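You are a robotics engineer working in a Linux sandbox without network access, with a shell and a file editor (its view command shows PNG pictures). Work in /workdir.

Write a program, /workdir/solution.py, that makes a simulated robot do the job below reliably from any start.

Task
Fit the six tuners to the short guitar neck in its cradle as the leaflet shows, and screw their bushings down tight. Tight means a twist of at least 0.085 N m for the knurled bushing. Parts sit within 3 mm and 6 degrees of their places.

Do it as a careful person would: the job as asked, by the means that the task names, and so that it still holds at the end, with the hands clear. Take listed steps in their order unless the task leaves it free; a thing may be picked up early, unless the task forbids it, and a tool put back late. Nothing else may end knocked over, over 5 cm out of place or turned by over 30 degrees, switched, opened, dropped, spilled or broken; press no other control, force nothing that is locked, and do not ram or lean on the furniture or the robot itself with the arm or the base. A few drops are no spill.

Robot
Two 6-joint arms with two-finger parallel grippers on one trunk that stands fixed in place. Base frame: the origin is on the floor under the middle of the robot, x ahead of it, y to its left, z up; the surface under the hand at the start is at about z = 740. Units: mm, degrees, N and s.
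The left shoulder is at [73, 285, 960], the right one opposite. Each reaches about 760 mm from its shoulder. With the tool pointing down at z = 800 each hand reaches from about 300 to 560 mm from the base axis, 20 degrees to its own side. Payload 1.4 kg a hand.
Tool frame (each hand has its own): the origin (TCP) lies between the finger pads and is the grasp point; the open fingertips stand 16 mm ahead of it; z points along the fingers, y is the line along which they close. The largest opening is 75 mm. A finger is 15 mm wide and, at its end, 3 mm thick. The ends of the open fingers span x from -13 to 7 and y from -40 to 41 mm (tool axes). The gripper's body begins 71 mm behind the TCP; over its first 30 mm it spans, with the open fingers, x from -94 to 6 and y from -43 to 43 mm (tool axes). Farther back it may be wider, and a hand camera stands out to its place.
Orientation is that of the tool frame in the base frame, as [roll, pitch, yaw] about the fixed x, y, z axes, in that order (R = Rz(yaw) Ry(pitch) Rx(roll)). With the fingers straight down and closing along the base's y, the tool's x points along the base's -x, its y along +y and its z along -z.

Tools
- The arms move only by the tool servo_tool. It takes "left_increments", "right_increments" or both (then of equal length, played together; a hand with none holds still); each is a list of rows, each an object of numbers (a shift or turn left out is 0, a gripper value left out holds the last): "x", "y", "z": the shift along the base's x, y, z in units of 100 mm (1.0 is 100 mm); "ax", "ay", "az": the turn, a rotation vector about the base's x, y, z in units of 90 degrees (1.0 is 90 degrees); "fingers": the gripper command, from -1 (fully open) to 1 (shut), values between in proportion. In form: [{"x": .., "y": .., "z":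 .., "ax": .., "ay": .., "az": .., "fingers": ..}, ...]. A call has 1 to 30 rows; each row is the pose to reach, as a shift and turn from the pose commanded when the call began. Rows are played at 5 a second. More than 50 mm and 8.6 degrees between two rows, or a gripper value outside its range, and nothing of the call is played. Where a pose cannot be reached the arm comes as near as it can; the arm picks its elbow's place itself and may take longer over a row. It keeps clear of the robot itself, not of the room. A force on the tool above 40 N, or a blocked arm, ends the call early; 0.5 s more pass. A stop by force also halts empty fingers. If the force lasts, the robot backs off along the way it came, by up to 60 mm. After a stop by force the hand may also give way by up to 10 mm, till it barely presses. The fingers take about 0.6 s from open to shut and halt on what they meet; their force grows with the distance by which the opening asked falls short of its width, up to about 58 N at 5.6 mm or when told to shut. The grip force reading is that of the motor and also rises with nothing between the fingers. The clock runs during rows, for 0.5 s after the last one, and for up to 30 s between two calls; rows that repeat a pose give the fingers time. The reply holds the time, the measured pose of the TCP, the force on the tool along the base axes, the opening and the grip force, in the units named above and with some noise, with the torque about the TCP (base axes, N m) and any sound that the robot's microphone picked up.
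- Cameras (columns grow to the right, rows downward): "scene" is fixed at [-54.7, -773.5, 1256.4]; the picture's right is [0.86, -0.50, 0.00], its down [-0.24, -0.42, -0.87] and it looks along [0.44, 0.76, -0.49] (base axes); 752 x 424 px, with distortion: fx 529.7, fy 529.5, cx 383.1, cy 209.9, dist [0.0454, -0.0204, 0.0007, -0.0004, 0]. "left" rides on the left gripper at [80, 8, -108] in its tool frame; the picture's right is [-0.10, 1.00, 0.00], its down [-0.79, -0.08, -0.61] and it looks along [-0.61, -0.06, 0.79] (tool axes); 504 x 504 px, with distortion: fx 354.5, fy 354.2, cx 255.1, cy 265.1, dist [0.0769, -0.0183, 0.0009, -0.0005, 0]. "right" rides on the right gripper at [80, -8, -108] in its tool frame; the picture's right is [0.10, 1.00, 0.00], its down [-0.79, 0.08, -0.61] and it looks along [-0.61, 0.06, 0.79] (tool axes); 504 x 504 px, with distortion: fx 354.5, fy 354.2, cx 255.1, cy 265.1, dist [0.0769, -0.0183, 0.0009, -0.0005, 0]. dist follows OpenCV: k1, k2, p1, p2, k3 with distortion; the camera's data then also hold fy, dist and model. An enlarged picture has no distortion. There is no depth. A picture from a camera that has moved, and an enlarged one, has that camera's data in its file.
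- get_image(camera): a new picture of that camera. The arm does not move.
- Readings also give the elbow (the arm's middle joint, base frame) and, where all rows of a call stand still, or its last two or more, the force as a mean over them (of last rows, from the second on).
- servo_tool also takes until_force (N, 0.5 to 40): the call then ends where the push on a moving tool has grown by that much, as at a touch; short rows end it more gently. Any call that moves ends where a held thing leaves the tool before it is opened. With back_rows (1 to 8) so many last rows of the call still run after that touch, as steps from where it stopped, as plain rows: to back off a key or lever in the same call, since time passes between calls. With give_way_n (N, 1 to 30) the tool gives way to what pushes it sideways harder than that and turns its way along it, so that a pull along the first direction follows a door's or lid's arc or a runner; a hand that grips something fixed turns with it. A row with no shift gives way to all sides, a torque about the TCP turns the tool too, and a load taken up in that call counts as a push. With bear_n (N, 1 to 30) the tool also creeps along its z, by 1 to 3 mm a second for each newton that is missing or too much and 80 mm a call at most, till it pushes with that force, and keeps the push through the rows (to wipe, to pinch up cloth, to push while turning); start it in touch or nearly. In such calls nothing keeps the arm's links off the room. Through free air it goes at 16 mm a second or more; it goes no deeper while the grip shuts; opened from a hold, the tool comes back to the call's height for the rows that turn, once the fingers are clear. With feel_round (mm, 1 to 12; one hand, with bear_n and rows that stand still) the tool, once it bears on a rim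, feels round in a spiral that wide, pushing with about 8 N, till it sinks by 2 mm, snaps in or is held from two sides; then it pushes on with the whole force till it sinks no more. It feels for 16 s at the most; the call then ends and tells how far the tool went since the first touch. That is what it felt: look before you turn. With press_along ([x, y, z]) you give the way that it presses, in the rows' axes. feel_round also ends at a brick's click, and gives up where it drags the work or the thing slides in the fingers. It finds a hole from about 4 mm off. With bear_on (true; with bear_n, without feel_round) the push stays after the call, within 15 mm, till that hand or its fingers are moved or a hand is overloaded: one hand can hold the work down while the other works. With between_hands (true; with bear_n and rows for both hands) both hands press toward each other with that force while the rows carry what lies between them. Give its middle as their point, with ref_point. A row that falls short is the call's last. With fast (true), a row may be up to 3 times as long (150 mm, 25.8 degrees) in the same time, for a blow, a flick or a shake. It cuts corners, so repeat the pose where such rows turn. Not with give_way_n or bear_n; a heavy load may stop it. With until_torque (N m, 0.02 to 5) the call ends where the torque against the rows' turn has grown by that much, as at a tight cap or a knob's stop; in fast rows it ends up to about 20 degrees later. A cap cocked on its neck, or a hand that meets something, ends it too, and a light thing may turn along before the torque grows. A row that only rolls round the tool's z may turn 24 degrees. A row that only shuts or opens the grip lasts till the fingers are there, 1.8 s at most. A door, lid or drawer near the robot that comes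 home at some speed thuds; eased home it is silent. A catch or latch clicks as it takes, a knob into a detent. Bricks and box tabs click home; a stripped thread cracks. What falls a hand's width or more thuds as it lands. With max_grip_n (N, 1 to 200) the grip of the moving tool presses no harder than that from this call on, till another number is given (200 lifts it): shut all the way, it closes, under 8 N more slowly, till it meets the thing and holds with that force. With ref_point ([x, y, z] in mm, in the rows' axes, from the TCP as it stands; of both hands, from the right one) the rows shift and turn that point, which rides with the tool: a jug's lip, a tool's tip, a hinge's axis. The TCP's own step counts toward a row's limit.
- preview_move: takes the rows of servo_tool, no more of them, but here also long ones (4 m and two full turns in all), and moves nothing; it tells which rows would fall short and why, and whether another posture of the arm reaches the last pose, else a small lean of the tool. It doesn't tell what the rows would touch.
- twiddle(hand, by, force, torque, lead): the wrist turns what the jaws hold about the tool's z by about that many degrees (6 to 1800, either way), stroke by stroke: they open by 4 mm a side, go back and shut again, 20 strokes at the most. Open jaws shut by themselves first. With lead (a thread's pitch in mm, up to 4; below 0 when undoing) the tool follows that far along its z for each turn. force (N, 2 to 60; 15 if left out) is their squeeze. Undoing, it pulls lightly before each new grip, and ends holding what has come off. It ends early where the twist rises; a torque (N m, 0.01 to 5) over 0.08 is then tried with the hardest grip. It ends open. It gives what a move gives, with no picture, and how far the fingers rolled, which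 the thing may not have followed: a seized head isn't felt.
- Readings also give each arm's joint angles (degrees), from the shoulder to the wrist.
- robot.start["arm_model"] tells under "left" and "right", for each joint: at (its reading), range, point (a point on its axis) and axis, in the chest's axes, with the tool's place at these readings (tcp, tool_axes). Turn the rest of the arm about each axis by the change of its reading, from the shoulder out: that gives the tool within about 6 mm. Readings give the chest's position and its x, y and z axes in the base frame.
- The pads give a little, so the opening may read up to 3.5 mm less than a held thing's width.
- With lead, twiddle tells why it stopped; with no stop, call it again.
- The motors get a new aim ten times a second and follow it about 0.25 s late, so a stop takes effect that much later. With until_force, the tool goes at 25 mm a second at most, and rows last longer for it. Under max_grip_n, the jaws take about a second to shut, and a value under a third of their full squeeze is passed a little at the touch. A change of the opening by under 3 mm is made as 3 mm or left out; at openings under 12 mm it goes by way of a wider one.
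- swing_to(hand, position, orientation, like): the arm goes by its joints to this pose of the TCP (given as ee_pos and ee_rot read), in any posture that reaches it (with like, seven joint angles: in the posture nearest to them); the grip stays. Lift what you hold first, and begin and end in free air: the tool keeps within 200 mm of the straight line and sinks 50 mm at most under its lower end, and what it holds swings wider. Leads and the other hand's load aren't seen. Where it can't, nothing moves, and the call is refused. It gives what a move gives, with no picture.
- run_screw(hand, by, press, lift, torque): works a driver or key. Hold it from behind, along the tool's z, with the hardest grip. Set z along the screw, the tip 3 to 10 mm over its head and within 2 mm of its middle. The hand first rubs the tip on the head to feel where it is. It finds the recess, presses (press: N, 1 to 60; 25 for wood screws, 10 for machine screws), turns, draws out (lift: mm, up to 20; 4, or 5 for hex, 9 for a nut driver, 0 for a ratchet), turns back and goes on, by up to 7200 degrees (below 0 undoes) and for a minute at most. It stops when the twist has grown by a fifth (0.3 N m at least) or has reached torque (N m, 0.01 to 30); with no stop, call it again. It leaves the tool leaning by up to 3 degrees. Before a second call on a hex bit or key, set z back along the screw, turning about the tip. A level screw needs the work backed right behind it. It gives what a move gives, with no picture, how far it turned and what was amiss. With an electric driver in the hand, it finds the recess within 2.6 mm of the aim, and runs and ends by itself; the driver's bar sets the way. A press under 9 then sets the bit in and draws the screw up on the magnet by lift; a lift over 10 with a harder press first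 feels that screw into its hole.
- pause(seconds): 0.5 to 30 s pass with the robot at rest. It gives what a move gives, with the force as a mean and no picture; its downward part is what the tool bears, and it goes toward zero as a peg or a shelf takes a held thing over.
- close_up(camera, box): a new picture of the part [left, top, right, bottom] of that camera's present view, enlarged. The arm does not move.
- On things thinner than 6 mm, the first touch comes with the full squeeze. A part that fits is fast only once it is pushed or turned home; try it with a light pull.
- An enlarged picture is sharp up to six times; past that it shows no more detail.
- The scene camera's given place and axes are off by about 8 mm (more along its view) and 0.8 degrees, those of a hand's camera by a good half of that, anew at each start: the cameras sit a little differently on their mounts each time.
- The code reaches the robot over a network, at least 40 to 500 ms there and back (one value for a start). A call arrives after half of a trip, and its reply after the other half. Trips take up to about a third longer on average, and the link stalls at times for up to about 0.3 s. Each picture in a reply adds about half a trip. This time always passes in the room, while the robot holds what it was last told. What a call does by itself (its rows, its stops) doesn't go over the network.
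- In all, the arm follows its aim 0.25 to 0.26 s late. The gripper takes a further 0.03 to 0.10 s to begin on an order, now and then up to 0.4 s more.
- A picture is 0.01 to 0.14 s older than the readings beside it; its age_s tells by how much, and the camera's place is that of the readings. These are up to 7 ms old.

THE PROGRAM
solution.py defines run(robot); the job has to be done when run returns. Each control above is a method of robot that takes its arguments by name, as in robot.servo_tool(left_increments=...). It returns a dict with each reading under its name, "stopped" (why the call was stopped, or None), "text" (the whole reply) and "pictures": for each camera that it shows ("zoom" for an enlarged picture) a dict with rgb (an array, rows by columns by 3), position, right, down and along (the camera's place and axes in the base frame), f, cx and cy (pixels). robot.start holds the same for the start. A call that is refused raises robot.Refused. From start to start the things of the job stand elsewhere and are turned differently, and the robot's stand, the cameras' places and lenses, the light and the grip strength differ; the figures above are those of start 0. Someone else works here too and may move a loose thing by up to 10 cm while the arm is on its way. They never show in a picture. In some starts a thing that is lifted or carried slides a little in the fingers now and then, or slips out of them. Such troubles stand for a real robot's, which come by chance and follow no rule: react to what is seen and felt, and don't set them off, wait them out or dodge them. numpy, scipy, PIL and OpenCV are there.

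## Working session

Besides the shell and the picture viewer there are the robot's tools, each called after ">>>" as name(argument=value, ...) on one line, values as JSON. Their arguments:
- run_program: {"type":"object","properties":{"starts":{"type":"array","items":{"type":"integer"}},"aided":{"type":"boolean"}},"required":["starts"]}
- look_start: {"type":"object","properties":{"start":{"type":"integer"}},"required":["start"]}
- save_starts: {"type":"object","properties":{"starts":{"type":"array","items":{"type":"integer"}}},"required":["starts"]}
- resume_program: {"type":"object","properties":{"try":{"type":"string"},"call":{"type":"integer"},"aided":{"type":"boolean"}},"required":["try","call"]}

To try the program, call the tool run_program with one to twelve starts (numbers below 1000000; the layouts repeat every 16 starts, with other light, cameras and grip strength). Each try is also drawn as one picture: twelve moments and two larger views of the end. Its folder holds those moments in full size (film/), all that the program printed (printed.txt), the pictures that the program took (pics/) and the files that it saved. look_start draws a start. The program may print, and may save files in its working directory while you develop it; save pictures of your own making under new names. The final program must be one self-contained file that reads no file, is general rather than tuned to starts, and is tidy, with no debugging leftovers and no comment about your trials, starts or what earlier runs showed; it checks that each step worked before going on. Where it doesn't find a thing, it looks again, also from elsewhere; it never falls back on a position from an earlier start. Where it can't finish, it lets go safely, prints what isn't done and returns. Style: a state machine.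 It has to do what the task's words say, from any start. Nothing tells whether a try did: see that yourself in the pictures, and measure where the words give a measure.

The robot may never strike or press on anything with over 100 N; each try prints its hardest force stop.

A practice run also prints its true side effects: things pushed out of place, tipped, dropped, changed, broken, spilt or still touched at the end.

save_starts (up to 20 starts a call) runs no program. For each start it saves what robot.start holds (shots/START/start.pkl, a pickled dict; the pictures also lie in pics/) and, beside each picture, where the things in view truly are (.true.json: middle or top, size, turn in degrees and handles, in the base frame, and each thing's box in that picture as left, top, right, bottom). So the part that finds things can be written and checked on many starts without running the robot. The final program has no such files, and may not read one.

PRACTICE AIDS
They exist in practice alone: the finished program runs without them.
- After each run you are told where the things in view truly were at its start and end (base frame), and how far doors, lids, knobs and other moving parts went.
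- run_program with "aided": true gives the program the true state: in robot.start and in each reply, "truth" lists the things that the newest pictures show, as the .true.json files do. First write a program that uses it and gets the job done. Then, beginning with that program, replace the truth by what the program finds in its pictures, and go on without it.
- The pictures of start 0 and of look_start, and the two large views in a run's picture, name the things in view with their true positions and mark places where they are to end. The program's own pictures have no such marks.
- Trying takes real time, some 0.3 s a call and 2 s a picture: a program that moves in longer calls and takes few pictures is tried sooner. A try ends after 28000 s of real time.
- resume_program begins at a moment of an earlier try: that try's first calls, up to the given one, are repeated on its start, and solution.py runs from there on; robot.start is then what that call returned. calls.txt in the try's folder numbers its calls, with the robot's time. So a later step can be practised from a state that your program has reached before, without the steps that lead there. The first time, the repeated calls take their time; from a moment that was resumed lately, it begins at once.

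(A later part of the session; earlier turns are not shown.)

```bash
cd /workdir; cat src/0* 2>/dev/null; cat src/1_geometry.py src/2_arm.py src/3_vision.py
```

```text
"""Fits six tuners to a short guitar neck in its cradle and screws their bushings tight.

Lengths are in mm, angles in degrees, poses are 4 x 4 matrices in the base frame. The arms are
calibrated against the cradle's blue block, things are located by fitting the edges of their
shapes to the hand cameras' pictures, and a state machine (Job) works through the leaflet.
"""
from collections import namedtuple
from functools import lru_cache

import cv2
import numpy as np
from scipy.spatial import ConvexHull
from scipy.spatial.transform import Rotation

X, Y, Z = np.eye(3)
DOWN = np.diag([-1.0, 1.0, -1.0])
TABLE = 740.0


class Trouble(Exception):
    """A step did not work out; the job looks again and goes on from what it finds."""


# ---------------------------------------------------------------- poses

def turn(vector):
    """Rotation matrices for rotation vectors."""
    v = np.radians(np.asarray(vector, float))
    return Rotation.from_rotvec(v.reshape(-1, 3)).as_matrix().reshape(v.shape[:-1] + (3, 3))


def about(axis, degrees):
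    return turn(np.multiply.outer(degrees, axis))


def turn_of(matrix):
    return Rotation.from_matrix(matrix).as_rotvec(degrees=True)


def pose(position=(0, 0, 0), rotation=np.eye(3)):
    position, rotation = np.asarray(position, float), np.asarray(rotation, float)
    out = np.zeros(np.broadcast_shapes(position.shape[:-1], rotation.shape[:-2]) + (4, 4))
    out[..., :3, :3], out[..., :3, 3], out[..., 3, 3] = rotation, position, 1
    return out


def inv(T):
    return np.linalg.inv(T)


def apply(T, points):
    points = np.asarray(points, float)
    if points.ndim == 1:
        return T[..., :3, :3] @ points + T[..., :3, 3]
    return points @ np.swapaxes(T[..., :3, :3], -1, -2) + T[..., None, :3, 3]


def shifted(T, shift):
    return pose(shift) @ T


def raised(T, height):
    return shifted(T, np.multiply.outer(height, Z))


def nudged(T, step):
    return pose(T[..., :3, 3] + step[..., :3], turn(step[..., 3:]) @ T[..., :3, :3])


def gap(A, B):
    """The shift and turn that lead from pose A to pose B."""
    rotation = B[..., :3, :3] @ np.swapaxes(A[..., :3, :3], -1, -2)
    return np.concatenate([B[..., :3, 3] - A[..., :3, 3], turn_of(rotation)], -1)


def length(v):
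    return np.linalg.norm(v, axis=-1)


def unit(v):
    return v / np.maximum(length(v), 1e-9)[..., None]


def angle(a, b):
    return np.degrees(np.arccos(np.clip((unit(a) * unit(b)).sum(-1), -1, 1)))


def bearing(v):
    return np.degrees(np.arctan2(v[..., 1], v[..., 0]))


def tilt(T):
    return angle(T[..., :3, 2], Z)


def hand(yaw=0, lean=0, roll=0):
    """The tool's rotation: fingers down, leaning forward about the line along which they close."""
    return about(Z, yaw) @ about(Y, -np.asarray(lean)) @ about(X, roll) @ DOWN


def combinations(*values):
    """One flat array for each list of values, holding every combination."""
    return [column.ravel() for column in np.meshgrid(*values, indexing="ij")]


def grid(reach, step, axes=(X, Y)):
    counts = np.round(np.broadcast_to(reach, len(axes)) / step)
    return np.transpose(combinations(*[np.arange(-n, n + 1) * step for n in counts])) @ np.array(axes)


# ---------------------------------------------------------------- arms

ARM_BASE = {"left": np.array([60.0, 300.0, 960.0]), "right": np.array([60.0, -300.0, 960.0])}
JOINT_LOW = np.array([-148, -88, 20, -88, -88, -118.0])
JOINT_HIGH = np.array([148, 118, 175, 88, 88, 118.0])
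WRIST_TO_TCP = np.array([44, 0, 166.3])
FRICTION_LAG = np.array([0.12, 0.33, 0.28, 0.7, 0.48, 0.65])
BACKLASH = 0.06
SAG = np.array([0, 0.05, 0.02, 0.55, 0.7, 0])
HOME = np.array([0, 20, 100, 60, 0, 0.0])
OPEN = 75.0
# Likely size of an arm's errors: joint offsets, further sag per N m, shift and turn of its stand and of its camera.
ERROR_SPREAD = np.concatenate([(1, 1, 1, 4, 2, 3), (0.01, 0.04, 0.04, 0.3, 0.4, 0.01),
                               (15, 8, 8, 0.5, 1.5, 0.01), (4, 4, 4, 0.6, 0.6, 0.6)])


def chain(side, q):
    """Joint origins, joint axes and tool pose for joint angles q."""
    q = np.asarray(q, float)
    R1 = about(Z, q[..., 0])
    R2 = R1 @ about(Y, q[..., 1])
    R3 = R2 @ about(Y, q[..., 2] - 90)
    R4 = R3 @ about(Y, q[..., 3] - 90)
    R5 = R4 @ about(X, -q[..., 4])
    R6 = R5 @ about(Z, -q[..., 5]) @ DOWN
    shoulder = ARM_BASE[side] + R1 @ [20, 0, 0]
    elbow = shoulder + R2 @ [0, 0, 264]
    knuckle = elbow + R3 @ [245, 0, 60]
    wrist = knuckle + R4 @ [0, 0, -74]
    origins = np.stack([np.broadcast_to(ARM_BASE[side], wrist.shape), shoulder, elbow, knuckle, wrist, wrist], -2)
    axes = np.stack([R1[..., 2], R1[..., 1], R1[..., 1], R1[..., 1], -R4[..., 0], -R5[..., 2]], -2)
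    return origins, axes, pose(wrist + R6 @ WRIST_TO_TCP, R6)


def forward(side, q):
    return chain(side, q)[2]


def inverse(side, T):
    """Joint angles for tool poses; where the arm is too short, its elbow comes out straight."""
    R = T[..., :3, :3]
    wrist = T[..., :3, 3] - R @ WRIST_TO_TCP - ARM_BASE[side]
    q1 = bearing(wrist)
    M = about(Z, -q1) @ R @ DOWN
    pitch = np.arctan2(M[..., 0, 2], M[..., 2, 2])
    u = np.hypot(wrist[..., 0], wrist[..., 1]) - 20 + 74 * np.sin(pitch)
    v = wrist[..., 2] + 74 * np.cos(pitch)
    forearm = np.hypot(245, 60)
    bend = np.arccos(np.clip((u * u + v * v - 264 ** 2 - forearm ** 2) / (2 * 264 * forearm), -1, 1))
    q2 = np.arctan2(u, v) - np.arctan2(forearm * np.sin(bend), 264 + forearm * np.cos(bend))
    q3 = bend + np.arctan2(60, 245)
    q5, q6 = np.arcsin(np.clip(M[..., 1, 2], -1, 1)), -np.arctan2(M[..., 1, 0], M[..., 1, 1])
    return np.stack([q1, *np.degrees([q2, q3, pitch + np.pi - q2 - q3, q5, q6])], -1)


def gravity(side, q):
    """Torque of the arm's own weight on each joint, N m."""
    origins, axes, tool = chain(side, q)
    links = (origins[..., 1:4, :] + origins[..., 2:5, :]) / 2
    wrist_and_hand = origins[..., 4:, :] + np.array([[20], [80]]) * tool[..., None, :3, 2]
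    weights = np.triu(np.ones((6, 5)), -1) * np.array([1.4, 1.0, 0.45, 0.4, 0.6]) * 9.81e-3
    levers = weights @ np.concatenate([links, wrist_and_hand], -2) - weights.sum(1)[:, None] * origins
    return (np.cross(levers, -Z) * axes).sum(-1)


def camera_pose(picture):
    u, _, v = np.linalg.svd(np.transpose([picture["right"], picture["down"], picture["along"]]))
    return pose(picture["position"], u @ v)


class ArmModel:
    """One arm's readings, and the errors that lie between them and where the tool really is."""

    def __init__(self, side, start):
        self.side = side
        self.errors, self.slack = np.zeros(len(ERROR_SPREAD)), np.zeros(6)
        self.given_mount = inv(self.read_pose(start)) @ camera_pose(start["pictures"][side])
        self.q = inverse(side, self.read_pose(start))
        self.note(start)

    def read_pose(self, reply):
        rotation = Rotation.from_euler("xyz", reply[self.side + "_ee_rot"], degrees=True)
        return pose(reply[self.side + "_ee_pos"], rotation.as_matrix())

    def note(self, reply):
        self.note_pose(self.read_pose(reply))
        self.width = reply[self.side + "_gripper_width"]
        self.force = np.array(reply.get(self.side + "_mean force", reply[self.side + "_wrist_force"]))
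        self.torque = np.array(reply[self.side + "_wrist_torque"])

    def note_pose(self, T):
        q = inverse(self.side, T)
        self.slack = np.clip(self.slack + (q - self.q) / 0.15, -1, 1)
        self.q = q

    def bent(self, q):
        return self.errors[:6] + (SAG + self.errors[6:12]) * gravity(self.side, q)

    def stand(self):
        return nudged(pose(ARM_BASE[self.side]), self.errors[12:18]) @ pose(-ARM_BASE[self.side])

    def tool_at(self, q, slack=0):
        return self.stand() @ forward(self.side, q + self.bent(q) - BACKLASH * slack)

    def tool(self):
        return self.tool_at(self.q, self.slack)

    def mount(self):
        return nudged(self.given_mount, self.errors[18:])

    def joints(self, T):
        """The joint readings at which the tool really has the given poses."""
        q = inverse(self.side, inv(self.stand()) @ T)
        straight = q[..., 2] < JOINT_LOW[2]
        q = q - self.bent(q - self.bent(q))
        q[..., 2] = np.where(straight, 0, q[..., 2])
        return q

    def margin(self, T):
        """How far the joints stay from their limits at the given poses; below zero where out of reach."""
        return np.min([np.minimum(q - JOINT_LOW, JOINT_HIGH - q).min(-1) for q in (self.joints(T), inverse(self.side, T))], 0)


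# ---------------------------------------------------------------- shapes in pictures

# Colours by which a solid stands out from what lies behind its outline.
BRIGHT, BLUE, WARM = unit(np.array([[1, 1, 1], [0, 0, 1], [1, 0, -1.0]]))
COLD = unit(np.array([-1, -0.3, 0.3]))
ANY = np.zeros(3)


def box(low, high):
    return np.transpose(combinations(*zip(low, high))).astype(float)


def lathe(*rings, sides=24):
    """Corners of a solid turned round z, from (radius, height) rings."""
    a = np.arange(sides) * 2 * np.pi / sides
    return np.vstack([np.c_[r * np.cos(a), r * np.sin(a), np.full(sides, z)] for r, z in rings])


def slab(outline, *levels):
    """Corners of a flat solid, from its outline and (inset, height) levels."""
    outline = np.array(outline, float)
    middle, half = (outline.max(0) + outline.min(0)) / 2, np.ptp(outline, axis=0) / 2
    return np.vstack([np.c_[middle + (outline - middle) * (1 - inset / half), np.full(len(outline), z)]
                      for inset, z in levels])


def rounded(low, high, radius):
    a = np.radians([0, 30, 60, 90])
    arc = radius * (np.c_[np.cos(a), np.sin(a)] - 1)
    return np.vstack([arc * sign + np.where(sign > 0, high, low) for sign in box((-1, -1), (1, 1))])


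def edge(a, b, n1, n2, colour, sharp, spacing):
    """Samples along the edge from a to b between two faces with the normals n1 and n2."""
    size = length(b - a)
    count = max(1, round(size / spacing))
    points = a + np.outer((np.arange(count) + 0.5) / count, b - a)
    return np.c_[points, np.tile(np.r_[(b - a) / size, n1, n2, colour, sharp, size / count / spacing], (count, 1))]


def rim(centre, radius, up, colour):
    """Edge samples round the mouth of a hole."""
    corners = lathe((radius, 0))
    return [edge(centre + a, centre + b, up * Z, -unit(a + b), colour, True, 1.0)
            for a, b in zip(corners, np.roll(corners, 1, 0))]


class Shape:
    """Convex solids, each given as (corners, colour), with samples along their edges.

    The edges of a solid whose colour is None are not looked for; marks are further edges."""

    def __init__(self, solids, spacing=1.0, marks=(), matte=True):
        self.matte = matte
        self.solids = [corners for corners, _ in solids]
        self.corners = np.vstack(self.solids)
        self.planes, rows = [], [np.zeros((0, 17))]
        for corners, colour in solids:
            hull = ConvexHull(corners)
            self.planes.append(np.unique(hull.equations.round(6), axis=0))
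            for face, k in np.ndindex(hull.neighbors.shape):
                other = hull.neighbors[face, k]
                n1, n2 = hull.equations[[face, other], :3]
                if colour is not None and face < other and n1 @ n2 < 0.99999:
                    a, b = hull.points[np.delete(hull.simplices[face], k)]
                    rows.append(edge(a, b, n1, n2, colour, n1 @ n2 < 0.84, spacing))
        rows = np.vstack(rows)
        aside = 0.1 * (rows[:, 6:9] - rows[:, 9:12])
        flush = np.maximum(self.depth(rows[:, :3] + aside), self.depth(rows[:, :3] - aside)) > 0.05
        rows = np.vstack([rows[~flush], *marks])
        self.point, self.along, self.n1, self.n2, self.colour = np.split(rows[:, :15], 5, axis=1)
        self.sharp, self.weight = rows[:, 15] > 0, rows[:, 16]

    def depth(self, points):
        """How far points lie inside the shape; below zero outside it."""
        return np.max([-(points @ planes[:, :3].T + planes[:, 3]).max(-1) for planes in self.planes], axis=0)

    def hides(self, points, eye, grown=-0.05):
        hidden = np.zeros(len(points), bool)
        for planes in self.planes:
            here = points @ planes[:, :3].T + planes[:, 3] - grown
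            there = planes[:, :3] @ eye + planes[:, 3] - grown
            cross = here / np.where(here == there, 1e-9, here - there)
            enter, leave = np.where(here > 0, cross, 0).max(1), np.where(there > 0, cross, 1).min(1)
            hidden |= (enter < leave) & ~((here > 0) & (there > 0)).any(1)
        return hidden


class View:
    """An undistorted picture from a hand's camera. Screens are the things that stand in its way."""

    def __init__(self, picture, arm):
        self.rgb = picture["rgb"]
        self.f, self.centre = picture["f"], np.array([picture["cx"], picture["cy"]])
        self.size = np.array(self.rgb.shape[1::-1])
        self.image = cv2.GaussianBlur(np.sqrt(self.rgb.astype(np.float32)), (0, 0), 0.8)
        self.arm, self.q, self.slack, self.width, self.tool = arm, arm.q, arm.slack, arm.width, arm.tool()
        self.camera = self.tool @ arm.mount()
        self.eye = self.camera[:3, 3]
        self.screens = [(gripper(round(self.width * 2) / 2), self.tool)]

    @property
    def open(self):
        """The pixels that the screens leave open."""
        return ~self.covered(self.screens, 3)

    def covered(self, things, margin):
        mask = np.zeros(self.rgb.shape[:2], np.uint8)
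        for shape, T in things:
            for solid in shape.solids:
                corners = apply(T, solid[:, None] + margin * box((-1, -1, -1), (1, 1, 1))).reshape(-1, 3)
                pixels = np.clip(self.project(corners), -3e4, 3e4)
                cv2.fillConvexPoly(mask, cv2.convexHull(np.int32(pixels)), 1)
        return mask > 0

    def project(self, points):
        c = (points - self.eye) @ self.camera[:3, :3]
        return self.centre + self.f * c[..., :2] / np.maximum(c[..., 2:], 1)

    def rays(self, pixels):
        flat = (pixels - self.centre) / self.f
        return unit(np.concatenate([flat, np.ones_like(flat[..., :1])], -1) @ self.camera[:3, :3].T)

    def at_height(self, pixels, z):
        rays = self.rays(pixels)
        return self.eye + rays * (z - self.eye[2]) / np.minimum(rays[..., 2:], -1e-3)

    def scale(self, point):
        """Pixels per millimetre at a point."""
        return self.f / np.maximum((point - self.eye) @ self.camera[:3, 2], 1)

    def shows(self, points, grown=0.8):
        pixels = self.project(points)
        seen = ((pixels > 4) & (pixels < self.size - 4)).all(-1)
        for shape, T in self.screens:
            back = inv(T)
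            seen[seen] = ~shape.hides(apply(back, points[seen]), apply(back, self.eye), grown)
        return seen

    def edges(self, shape, T):
        """The visible edge samples of a shape: indices, pixels, normals and the colour step along them."""
        eye = apply(inv(T), self.eye)
        sight = unit(eye - shape.point)
        f1, f2 = (shape.n1 * sight).sum(1), (shape.n2 * sight).sum(1)
        outline = (f1 > 0) != (f2 > 0)
        index = np.flatnonzero(outline | shape.sharp & (f1 > 0.1) & (f2 > 0.1))
        index = index[~shape.hides(shape.point[index], eye)]
        index = index[self.shows(apply(T, shape.point[index]))]
        point, n1, n2, outline = shape.point[index], shape.n1[index], shape.n2[index], outline[index, None]
        pixels = self.project(apply(T, point))
        normal = unit(self.project(apply(T, point + 0.1 * shape.along[index])) - pixels)[:, ::-1] * [1, -1]
        outward = self.project(apply(T, point + 0.1 * np.where(outline, n1 + n2, n2 - n1))) - pixels
        normal *= np.where((normal * outward).sum(1) < 0, -1, 1)[:, None]
        rise = (n2 - n1) @ T[2, :3]
        shading = np.sign(rise) * (np.abs(rise) > 0.5) * shape.colour[index].any(1) * shape.matte
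        return index, pixels, normal, np.where(outline, -shape.colour[index], np.outer(shading, BRIGHT))

    def sample(self, pixels):
        pixels = pixels.astype(np.float32)
        return cv2.remap(self.image, pixels[..., 0], pixels[..., 1], cv2.INTER_LINEAR, borderMode=cv2.BORDER_REPLICATE)

    def seek(self, pixels, normal, colour, reach):
        """The offset along each normal at which the expected colour step is found, and its strength."""
        step = max(reach / 12, 0.5)
        half = max(1, round(1.2 / step))
        count = np.ceil(reach / step) + half + 1
        t = np.arange(-count, count + 1) * step
        line = pixels[:, None] + t[:, None] * normal[:, None]
        along = normal[:, None, ::-1] * [1, -1]
        profile = sum(self.sample(line + k * along) for k in (-2, 0, 2)) / 3
        power, t = step_strength(profile[:, 2 * half:] - profile[:, :-2 * half], colour), t[half + 1:-half - 1]
        a, b, c = power[:, :-2], power[:, 1:-1], power[:, 2:]
        merit = np.where((b >= a) & (b >= c), b * np.exp(-(t / reach) ** 2), 0)
        pick = np.arange(len(pixels)), merit.argmax(1)
        offset = t[pick[1]] + step / 2 * (a - c)[pick] / np.minimum((a - 2 * b + c)[pick], -1e-6)
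        return offset, np.where(merit[pick] > 0, b[pick], 0)

    def support(self, shape, T, shifts, slack):
        """For each shift of a pose, how much of the shape's edges the picture bears out, and of how much."""
        index, pixels, normal, colour = self.edges(shape, T)
        if len(index) == 0:
            return np.zeros(len(shifts)), 0.0
        middle = apply(T, shape.point[index].mean(0))
        spots = pixels[:, None] + (self.project(middle + shifts) - self.project(middle))
        across = normal[:, None] * max(slack * self.scale(middle), 1.0)
        power = step_strength(self.sample(spots + across) - self.sample(spots - across), colour)
        weight = shape.weight[index] * np.where(colour.any(1), 1, 0.6)
        return weight @ np.tanh(power / 0.8), weight.sum()


def step_strength(change, colour):
    return np.where(colour.any(1)[:, None], np.einsum("nsc,nc->ns", change, colour), length(change) - 0.2)


def support(shape, T, views, shifts=np.zeros((1, 3)), slack=0.35):
    """The share of a shape's edges that the views bear out, for each shift of its pose."""
    found, sought = zip(*[view.support(shape, T, shifts, slack) for view in views])
    return np.sum(found, axis=0) / (sum(sought) + 5)


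def search(shape, poses, views, shifts, slack=0.35):
    """Each pose under the shift that suits the views best, the best supported first."""
    scores = np.array([support(shape, T, views, shifts, slack) for T in poses])
    return [shifted(poses[i], shifts[scores[i].argmax()]) for i in np.argsort(-scores.max(1))]


Fit = namedtuple("Fit", "pose support certainty")


def fit(shape, T, views, spread, reaches, prior=None, axes=np.eye(3)):
    """Moves pose T till the shape's edges lie on those in the views.

    spread tells how far it may lie from the prior, as shifts along and turns about the given axes;
    reaches are the widths within which the edges are sought, round by round."""
    prior = T if prior is None else prior
    stiffness = np.kron(np.eye(2), axes.T) / np.reshape(spread, (6, 1))
    stiffness = stiffness.T @ stiffness
    for reach in reaches:
        slopes, misses, trust = [np.zeros((0, 6))], [np.zeros(0)], [np.zeros(0)]
        for view in views:
            index, pixels, normal, colour = view.edges(shape, T)
            if len(index):
                scale = view.scale(T[:3, 3])
                offset, strength = view.seek(pixels, normal, colour, max(reach * scale, 1.2))
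                moves = view.project(apply(nudged(T, 0.01 * np.eye(6)), shape.point[index])) - pixels
                slopes.append((moves * normal).sum(2).T / 0.01 / scale)
                misses.append(offset / scale)
                trust.append(np.clip(strength / 0.8, 0, 1) ** 2 * shape.weight[index] * np.where(colour.any(1), 1, 0.4))
        J, miss, trust = np.vstack(slopes), np.concatenate(misses), np.concatenate(trust)
        step = np.zeros(6)
        for _ in range(4):
            w = trust / (reach ** 2 + 9 * (miss - J @ step) ** 2)
            certainty = J.T * w @ J
            step = np.linalg.solve(certainty + stiffness, J.T * w @ miss + stiffness @ gap(T, prior))
        T = nudged(T, step)
    return Fit(T, support(shape, T, views)[0], certainty)
```

```bash
cd /workdir; cat src/4_models.py src/5_motion.py
```

```text
# ---------------------------------------------------------------- the hand and the things of the job

TIP = 14.2


def finger_parts(width):
    """The tips, roots and feet of both fingers, as solids with eight corners."""
    sections = [np.c_[box(low, high), np.full(4, z)] + [0, width / 2, 0] for low, high, z in (
        ((-6.8, 0), (5.2, 2.8), TIP), ((-32.6, 1), (5.1, 7.9), -13), ((-72, 5.3), (4.5, 24.1), -50),
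        ((-94, 4), (5, 30), -52), ((-94, 4), (5, 30), -64))]
    return [np.vstack(sections[k:k + 2]) * [1, side, 1] for k in (0, 1, 3) for side in (-1, 1)]


PALM = box((-94, -45, -110), (6, 45, -60))
WRIST = box((-76, -32, -200), (-12, 32, -110))
CAMERA = apply(pose([89, 0, -120], about(Y, -38)), box((-12, -21, -12), (12, 21, 12)))
CAMERA_ROD = box((-12, -13, -124), (80, 13, -109))


@lru_cache(maxsize=None)
def gripper(width):
    return Shape(list(zip(finger_parts(width) + [PALM], [-BRIGHT] * 4 + [None] * 3)))


def skin(corners, spacing):
    """Points all over a solid with eight corners."""
    points = corners.reshape(2, 2, 2, 3)
    for _ in range(3):
        count = int(length(points[1] - points[0]).max() / spacing) + 2
        points = np.moveaxis(np.linspace(points[0], points[1], count), 0, 2)
    outer = np.ones(points.shape[:3], bool)
    outer[1:-1, 1:-1, 1:-1] = False
    return points[outer]


@lru_cache(maxsize=None)
def hand_skin(*widths):
    """Points on the hand, with its fingers at each of the given openings."""
    fingers = [skin(part, spacing) for width in widths for part, spacing in zip(finger_parts(width), (4, 4, 9, 9, 13, 13))]
    return np.vstack(fingers + [skin(part, 13) for part in (PALM, CAMERA, CAMERA_ROD)] + [skin(WRIST, 32)])


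# A tuner: origin under its post, x toward its button.
BUTTON = np.array([31.5, 0, 5.5])
POST_TOP = 40.0
POST = Shape([(lathe((3, 28), (3, 38.6), (2, POST_TOP)), ANY)], spacing=0.7)
TUNER = Shape([
    (slab(rounded((-9, -9), (13, 9), 3), (1, 0), (0, 1), (0, 10), (1, 11)), ANY),
    (lathe((4.5, 11), (4.5, 17), (3, 18.6)), ANY),
    (lathe((3, 18.6), (3, 38.6), (2, POST_TOP)), ANY),
    (lathe((2, 13), (2, 25), sides=12)[:, [2, 0, 1]] + [0, 0, BUTTON[2]], ANY),
    (slab([(x, side * y) for x, y in ((24, 4.5), (26.5, 8), (32, 9.5), (37, 8), (39, 3.5)) for side in (-1, 1)],
          (1.3, 2.5), (0, 3.7), (0, 7.3), (1.3, 8.5)), BLUE)])

# A bushing: origin at the foot of its stem.
STEM, BUSHING_TOP = 5.0, 12.0
BUSHING = Shape([(lathe((7, STEM), (6.7, BUSHING_TOP)), -BLUE), (lathe((3.8, 0), (3.8, STEM)), -BLUE)],
                marks=rim(BUSHING_TOP * Z, 3.15, 1, ANY) + rim(0 * Z, 3.15, -1, ANY), matte=False)

# The cradle: origin on top of its block, y toward the saddle. The posts stand at PLACES.
PLACES = [np.array([x, y, 0.0]) for x in (24, -24) for y in (42, 0, -42)]
POCKET_DEPTH = 6.0
BLOCK_TOP = TABLE + 30.6
BLOCK_SOLIDS = [box((-14.43, -61.8, -18.2), (14.43, 61.8, 0)), box((-40.85, -61.8, -18.2), (40.85, 61.8, -POCKET_DEPTH))]
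BLOCK_SOLIDS += [box((-40.85, a, -18.2), (40.85, b, 0))
                 for a, b in ((-61.8, -51.55), (-32.45, -9.55), (9.55, 32.45), (51.55, 61.8))]
BLOCK_SOLIDS += [box((side * 37.5, -61.8, -18.2), (side * 40.85, 61.8, -3.95)) for side in (-1, 1)]
CRADLE = Shape([(solid, COLD) for solid in BLOCK_SOLIDS]
               + [(box((-45, -69, -30.6), (45, 521, -18.2)), None), (box((-45, 465, -18.2), (45, 521, 20)), None)], 2.5)

# The neck: origin on top of its headstock between the middle holes, y toward the heel.
HEAD_THICKNESS = 13.1
NECK_MIDDLE = 217.0
NECK_SEAT = pose([0, 0, 19.1])
HEAD_OUTLINE = [(12, -80.6), (32, -73.6), (37.4, -64), (37.4, 55.5), (34, 65.5), (25, 73.5), (-25, 73.5),
                (-34, 65.5), (-37.4, 55.5), (-37.4, -56), (-35, -66), (-14, -77.4)]
FRETBOARD = [(-21.5, 81), (21.5, 81), (27, 515), (-27, 515)]
NECK = Shape([(slab(HEAD_OUTLINE, (0, 0), (0, -HEAD_THICKNESS)), WARM),
              (box((-22, 60, -HEAD_THICKNESS), (22, 81, 0)), None),
              (slab(FRETBOARD, (0, -HEAD_THICKNESS), (0, 13)), None)],
             3, [mark for place in PLACES for mark in rim(place, 5.1, 1, BRIGHT)])

# The board on which the parts came: origin on its top, the pegs toward y.
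BOARD_THICKNESS = 9.0
PEGS = [np.array([x, 36, 0.0]) for x in range(-100, 101, 40)]
BOARD = Shape([(box((-125, -60, -BOARD_THICKNESS), (125, 60, 0)), WARM)]
              + [(lathe((2.5, 0), (2.5, 8), sides=8) + peg, None) for peg in PEGS], 4)

# The leaflet on its stand: origin at the middle of its front foot, x toward its back.
LEAFLET = Shape([(slab([(0, 0), (193, 0), (96, 265)], (0, -210), (0, 210))[:, [0, 2, 1]], BRIGHT)], 6)

# The robot's own trunk.
TRUNK = Shape([(box((-90, -440, 810), (162, 440, 854)), None)]
              + [(lathe((58, 810), (58, 1100)) + base * [1, 1, 0], None) for base in ARM_BASE.values()])


class Thing:
    def __init__(self, shape, T):
        self.shape, self.pose = shape, T

    @property
    def position(self):
        return self.pose[:3, 3]


class Relief:
    """How high things stand over each square millimetre of the table, widened by a few margins."""

    CORNER, SIZE = np.array([-120, -800]), np.array([1100, 1600])
    MARGINS = (0, 2, 5, 10)

    def __init__(self, things):
        height = np.full(self.SIZE, TABLE, np.float32)
        for thing in things:
            for corners, planes in zip(thing.shape.solids, thing.shape.planes):
                cells = self.cells(apply(thing.pose, corners))
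                low, high = cells.min(0), cells.max(0) + 1
                a, b, c, d = (planes @ inv(thing.pose)).T[..., None, None]
                x, y = np.ogrid[low[0]:high[0], low[1]:high[1]]
                z = -(a * (x + self.CORNER[0]) + b * (y + self.CORNER[1]) + d) / np.where(np.abs(c) < 1e-5, 1e-5, c)
                upper = c[:, 0, 0] > -1e-5
                top = np.where(z[upper].min(0) >= z[~upper].max(0), z[upper].min(0), TABLE)
                height[x, y] = np.maximum(height[x, y], top)
        self.maps = {m: cv2.dilate(height, cv2.getStructuringElement(cv2.MORPH_ELLIPSE, (2 * m + 1, 2 * m + 1)))
                     for m in self.MARGINS}

    def cells(self, points):
        return np.clip(np.rint(points[..., :2] - self.CORNER), 0, self.SIZE - 1).astype(int)

    def under(self, points, margin=0):
        cells = self.cells(points)
        return self.maps[margin][cells[..., 0], cells[..., 1]]

    def room(self, poses, points, margin=0):
        """For each pose, how far the points that ride with it stay above everything."""
        rooms = [np.zeros(0)]
        for first in range(0, len(poses), 200):
            placed = apply(poses[first:first + 200], points)
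            rooms.append((placed[..., 2] - self.under(placed, margin)).min(-1))
        return np.concatenate(rooms)


# ---------------------------------------------------------------- moving and looking

ROW = np.array([47.0, 8.3])
SIGHT = unit(np.array([0, -0.3, 1]))
WRIST_BALL = 44 * unit(grid(1, 1, (X, Y, Z)))


def strides(steps):
    """The sizes of shifts and turns."""
    return np.stack([length(steps[..., :3]), length(steps[..., 3:])], -1)


def between(side, waypoints, stride):
    """Joint angles from the first waypoint through the others, in steps no longer than the stride.

    The steps get shorter as the elbow straightens, where the arm is slow to settle and feels its own friction most."""
    path = []
    for a, b in zip(waypoints, waypoints[1:]):
        fine = np.linspace(a, b, 17)
        tools = forward(side, fine)
        effort = np.c_[strides(gap(tools[:-1], tools[1:])) / stride, np.abs(np.diff(700 / np.maximum(fine[:, 2], 15)))]
        done = np.r_[0, np.cumsum(effort.max(1) + 1e-9)]
        shares = np.interp(np.linspace(0, done[-1], int(done[-1]) + 2)[1:], done, np.linspace(0, 1, 17))
        path.extend(a + np.outer(shares, b - a))


class Arm(ArmModel):
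    """An arm's controls, in terms of where its tool really is."""

    def __init__(self, side, robot):
        super().__init__(side, robot.start)
        self.robot = robot
        self.lens = robot.start["pictures"][side]
        self.aim, self.lag = self.q.copy(), FRICTION_LAG.copy()
        self.goal = self.tool()
        self.load = np.zeros((0, 3))

    def call(self, control, **arguments):
        reply = getattr(self.robot, control)(**arguments)
        self.note(reply)
        return reply

    def play(self, aims, opening=None, **options):
        """Sends joint aims as rows; tells whether the arm got through them."""
        aims = between(self.side, [self.aim, *aims], ROW * (2.9 if options.get("fast") else 1))
        for first in range(0, len(aims), 30):
            chunk = aims[first:first + 30]
            steps = gap(forward(self.side, self.aim), forward(self.side, chunk)) / np.repeat([100, 90], 3)
            fingers = {} if opening is None else {"fingers": 1 - 2 * opening / OPEN}
            rows = [dict(zip(("x", "y", "z", "ax", "ay", "az"), step), **fingers) for step in steps.tolist()]
            reply = self.call("servo_tool", **{self.side + "_increments": rows}, **options)
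            if reply["stopped"] or "out of reach" in reply["text"]:
                self.aim, self.goal = self.q.copy(), self.tool()
                return False
            self.aim = chunk[-1]
        return True

    def follow(self, path, hold=1, free=True, **options):
        """Runs through joint angles, leading each joint by what its friction holds it back."""
        heading, aims = np.zeros(6), []
        for a, b in zip([self.q, *path], path):
            heading = np.clip(heading + (b - a) / 0.4, -1, 1)
            aims.append(b + (self.lag + BACKLASH) * heading)
        if not self.play(aims + aims[-1:] * hold, **options):
            return False
        self.goal = self.tool_at(path[-1])
        if free:
            surprise = np.clip(self.aim - self.q - self.lag * heading, -1.5, 1.5)
            self.lag = np.clip(self.lag + 0.1 * surprise * heading, 0.5 * FRICTION_LAG, 2 * FRICTION_LAG)
            self.aim = self.aim - 0.3 * surprise
        return True

    def straight(self, start, end, stride):
        step = gap(start, end)
        count = int((strides(step) / (stride, 5)).max()) + 1
        poses = nudged(start, np.outer(np.arange(1, count + 1) / count, step))
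        if self.margin(poses).min() < -4:
            raise Trouble(f"a place is out of the {self.side} arm's reach")
        return self.joints(poses)

    def line(self, T, stride=20, **options):
        return self.follow(self.straight(self.tool_at(self.q), T, stride), **options)

    def creep(self, T, gain=0.6, stride=3, hold=1, **options):
        """Goes on from the last goal to T, making up for a share of what that goal was missed by."""
        lead = self.aim - self.joints(nudged(self.goal, gain * gap(self.goal, self.tool())))
        aims = list(self.straight(self.goal, T, stride) + lead)
        self.goal = T
        return self.play(aims + aims[-1:] * hold, **options)

    def grip(self, opening, **options):
        self.play([self.aim] * 2, opening, **options)

    def body(self, *openings):
        return np.vstack([hand_skin(*[round(width) for width in openings or [self.width]]), self.load])

    def room(self, relief, tools, body, margin):
        """For each tool pose, how far hand and wrist stay above everything."""
        origins, axes, _ = chain(self.side, inverse(self.side, tools))
        joints = np.stack([origins[:, 3], origins[:, 4], origins[:, 4] - 65 * axes[:, 4]], 1)[:, :, None] + WRIST_BALL
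        wrist = (joints[..., 2] - relief.under(joints, margin)).min((1, 2))
        apart = length(tools[:, :2, 3] - ARM_BASE[self.side][:2] * [1, -1]) - 240
        return np.min([relief.room(tools, body, margin), wrist, apart], axis=0)

    def way(self, T, relief, opening):
        """Joint angles that lead to T well clear of everything, by the shortest detour that does."""
        ends = np.array([self.q, self.joints(T)])
        tools, body = self.tool_at(ends), self.body(self.width, opening)
        outward = (tools[:, :3, 3] - ARM_BASE[self.side]) * [1, 1, 0]
        inward = unit(outward) * (330 - length(outward))[:, None]
        detours = []
        for height, share in zip(*combinations([0, 820, 850, 890, 940, 1000], [0, 0.15, 0.5, 1])):
            vias = shifted(tools, np.outer(np.maximum(height - tools[:, 2, 3], 0), Z) + share * inward)
            if self.margin(vias if height or share else T).min() > -2:
                moved = length(vias[:, :3, 3] - tools[:, :3, 3])
                corners = [q for q in self.joints(vias[moved > 1]) for _ in range(2)] if moved.max() > 1 else []
                detours.append((moved.sum(), [ends[0], *corners, ends[1]]))
        for _, corners in sorted(detours, key=lambda detour: detour[0]):
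            poses = self.tool_at(np.vstack([ends[0], between(self.side, corners, (12, 5))]))
            room = self.room(relief, poses, body, 10)
            need = [room[end] - 3 + 0.2 * length(poses[:, :3, 3] - poses[end, :3, 3]) for end in (0, -1)]
            if np.all(room >= np.minimum(np.minimum(*need), 15)):
                return between(self.side, corners, (65, 15))
        raise Trouble(f"there is no clear way for the {self.side} arm")

    def travel(self, T, relief, opening=None, hold=1):
        path = self.way(T, relief, self.width if opening is None else opening)
        if not self.follow(path, hold + 4 * int(path[-1, 2] < 45), opening=opening, fast=True):
            raise Trouble(f"the {self.side} arm was stopped on its way")

    def take_charge(self):
        """Makes the commanded pose a known one."""
        T = forward(self.side, self.q)
        self.call("swing_to", hand=self.side, position=T[:3, 3].tolist(),
                  orientation=Rotation.from_matrix(T[:3, :3]).as_euler("xyz", degrees=True).tolist())
        self.aim = inverse(self.side, T)

    def viewpoints(self, point, rotations, distances):
        """Tool poses from which the camera sees a point just clear of the fingertips."""
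        spots = apply(self.mount(), np.outer(distances, SIGHT))
        return pose(point - np.einsum("nij,nj->ni", rotations, spots), rotations)

    def vantage(self, point, distance, relief, unlike=()):
        """The cost and tool pose of the best view of a point, from other directions than the given eyes."""
        yaw, lean, stretch = combinations(range(-180, 180, 15), range(-30, 46, 15), (0.8, 1, 1.25, 1.55))
        tools = self.viewpoints(point, hand(yaw, lean), distance * stretch)
        eyes = (tools @ self.mount())[:, :3, 3]
        cost = ((angle(eyes - point, Z) - 15) / 20) ** 2 + 12 * np.log(stretch) ** 2 + self.journey(tools)
        for eye in unlike:
            cost += np.maximum(45 - angle(eyes - point, eye - point), 0) / 5
        sight = point + unit(eyes - point)[:, None] * np.arange(25, 200, 5)[:, None]
        ground = relief.under(sight, 10)
        hidden = ((sight[..., 2] < ground) & (ground > relief.under(point, 10) + 5)).any(1)
        cost[(self.margin(tools) < 3) | hidden] = np.inf
        best = np.argsort(cost)[:150]
        cost = np.where(self.room(relief, tools[best], self.body(OPEN), 10) > 15, cost[best], np.inf)
        return cost.min(), tools[best[cost.argmin()]]

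    def journey(self, tools):
        """Roughly how long it takes to get to each tool pose, in units of two seconds."""
        q = self.joints(tools)
        straightening = np.abs(70 / np.maximum(q[..., 2], 15) - 70 / self.q[2])
        return np.maximum(np.abs((q - self.q) / [90, 90, 90, 120, 120, 160]).max(-1), straightening)

    def look(self, point=None, size=None):
        """A picture of everything in view, or an enlarged one of the given size round a point."""
        side = self.lens["rgb"].shape[1]
        middle, half = np.full(2, side / 2), side / 2
        if point is not None:
            c = apply(inv(self.tool() @ self.mount()), point)
            flat = c[:2] / c[2]
            half = np.clip(self.lens["f"] * size / c[2] / 2, side / 12, side / 2)
            middle = self.lens["f"] * flat * (1 + self.lens["dist"][0] * flat @ flat) + [self.lens["cx"], self.lens["cy"]]
        corner, width = np.clip(np.rint(middle - half), 0, side - round(2 * half)), round(2 * half)
        reply = self.robot.close_up(camera=self.side, box=[int(v) for v in (*corner, *(corner + width))])
        picture = reply["pictures"]["zoom"]
        self.note_pose(camera_pose(picture) @ inv(self.given_mount))
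        return View(picture, self)


# ---------------------------------------------------------------- calibration

Sighting = namedtuple("Sighting", "arm q slack seen weight of_cradle")


def sighting(view, found, of_cradle):
    """Where a view shows the cradle or the hand's own fingers, as seen from its camera."""
    floor = np.repeat([0.25, 0.06] if of_cradle else [0.1, 0.1], 3)
    spread = inv(found.certainty + 1e-4 * np.eye(6)) + np.diag(floor ** 2)
    return Sighting(view.arm, view.q, view.slack, inv(view.camera) @ found.pose, np.linalg.cholesky(inv(spread)).T, of_cradle)


def calibrate(sightings, cradle):
    """Sets the arms' errors and the cradle's place so that the sightings agree; gives each one's misfit."""
    arms = list(dict.fromkeys(s.arm for s in sightings))
    groups = [[np.array(column) for column in list(zip(*[s for s in sightings if s.arm is arm]))[1:]] for arm in arms]
    start = cradle.pose

    def misfits(x):
        cradle.pose, misses = nudged(start, np.r_[x[:2], 0, 0, 0, x[2]]), []
        for arm, errors, (q, slack, seen, weight, of_cradle) in zip(arms, x[3:].reshape(len(arms), -1), groups):
            arm.errors = errors * ERROR_SPREAD
            tools = arm.tool_at(q, slack)
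            miss = gap(tools @ arm.mount() @ seen, np.where(of_cradle[:, None, None], cradle.pose, tools))
            misses.append(np.einsum("nij,nj->ni", weight, miss))
        at_home = [gap(arm.tool_at(HOME), forward(arm.side, HOME)) * [0.5, 0.5, 0.2, 0, 0, 0] for arm in arms]
        return np.vstack(misses + at_home)

    x = np.concatenate([np.zeros(3), *[arm.errors / ERROR_SPREAD for arm in arms]])
    prior = np.diag(np.arange(len(x)) >= 3)
    for tolerance in (1e3, 8, 4):
        miss = misfits(x)
        slopes = np.array([(misfits(x + step) - miss).ravel() / 1e-3 for step in 1e-3 * np.eye(len(x))])
        trusted = slopes * np.repeat(1 / (1 + (length(miss) / tolerance) ** 2), 6)
        x = x - np.linalg.solve(trusted @ slopes.T + prior, trusted @ miss.ravel() + prior @ x)
    return length(misfits(x))[:len(sightings)]


def calibration_tour(arm, point, relief, count):
    """Tool poses that look at a point with joint angles as unlike as can be, the plainest one first."""
    yaw, lean, roll, distance = combinations(range(-150, 151, 15), (-25, -10, 5, 20, 35), (-25, 0, 25), (170, 220, 300))
    tools = arm.viewpoints(point, hand(yaw, lean, roll), distance)
    eyes = (tools @ arm.mount())[:, :3, 3]
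    slant = angle(eyes - point, Z)
    tools = tools[(arm.margin(tools) > 10) & (arm.joints(tools)[:, 2] > 48) & (slant > 15) & (slant < 55) & (eyes[:, 0] > 150)]
    tools = tools[arm.room(relief, tools, arm.body(OPEN), 10) > 25]
    q = arm.joints(tools)
    traits = q / [15, 15, 20, 25, 20, 60]
    tour = [np.argmin(np.abs(q[:, 4:]).sum(1) + length(tools[:, :3, 3] - point - 200 * Z))]
    while len(tour) < count:
        tour.append(length(traits[:, None] - traits[tour]).min(1).argmax())
    for k in range(1, count):
        tour[k:] = sorted(tour[k:], key=lambda i: length(traits[i] - traits[tour[k - 1]]))
    return tools[tour]
```

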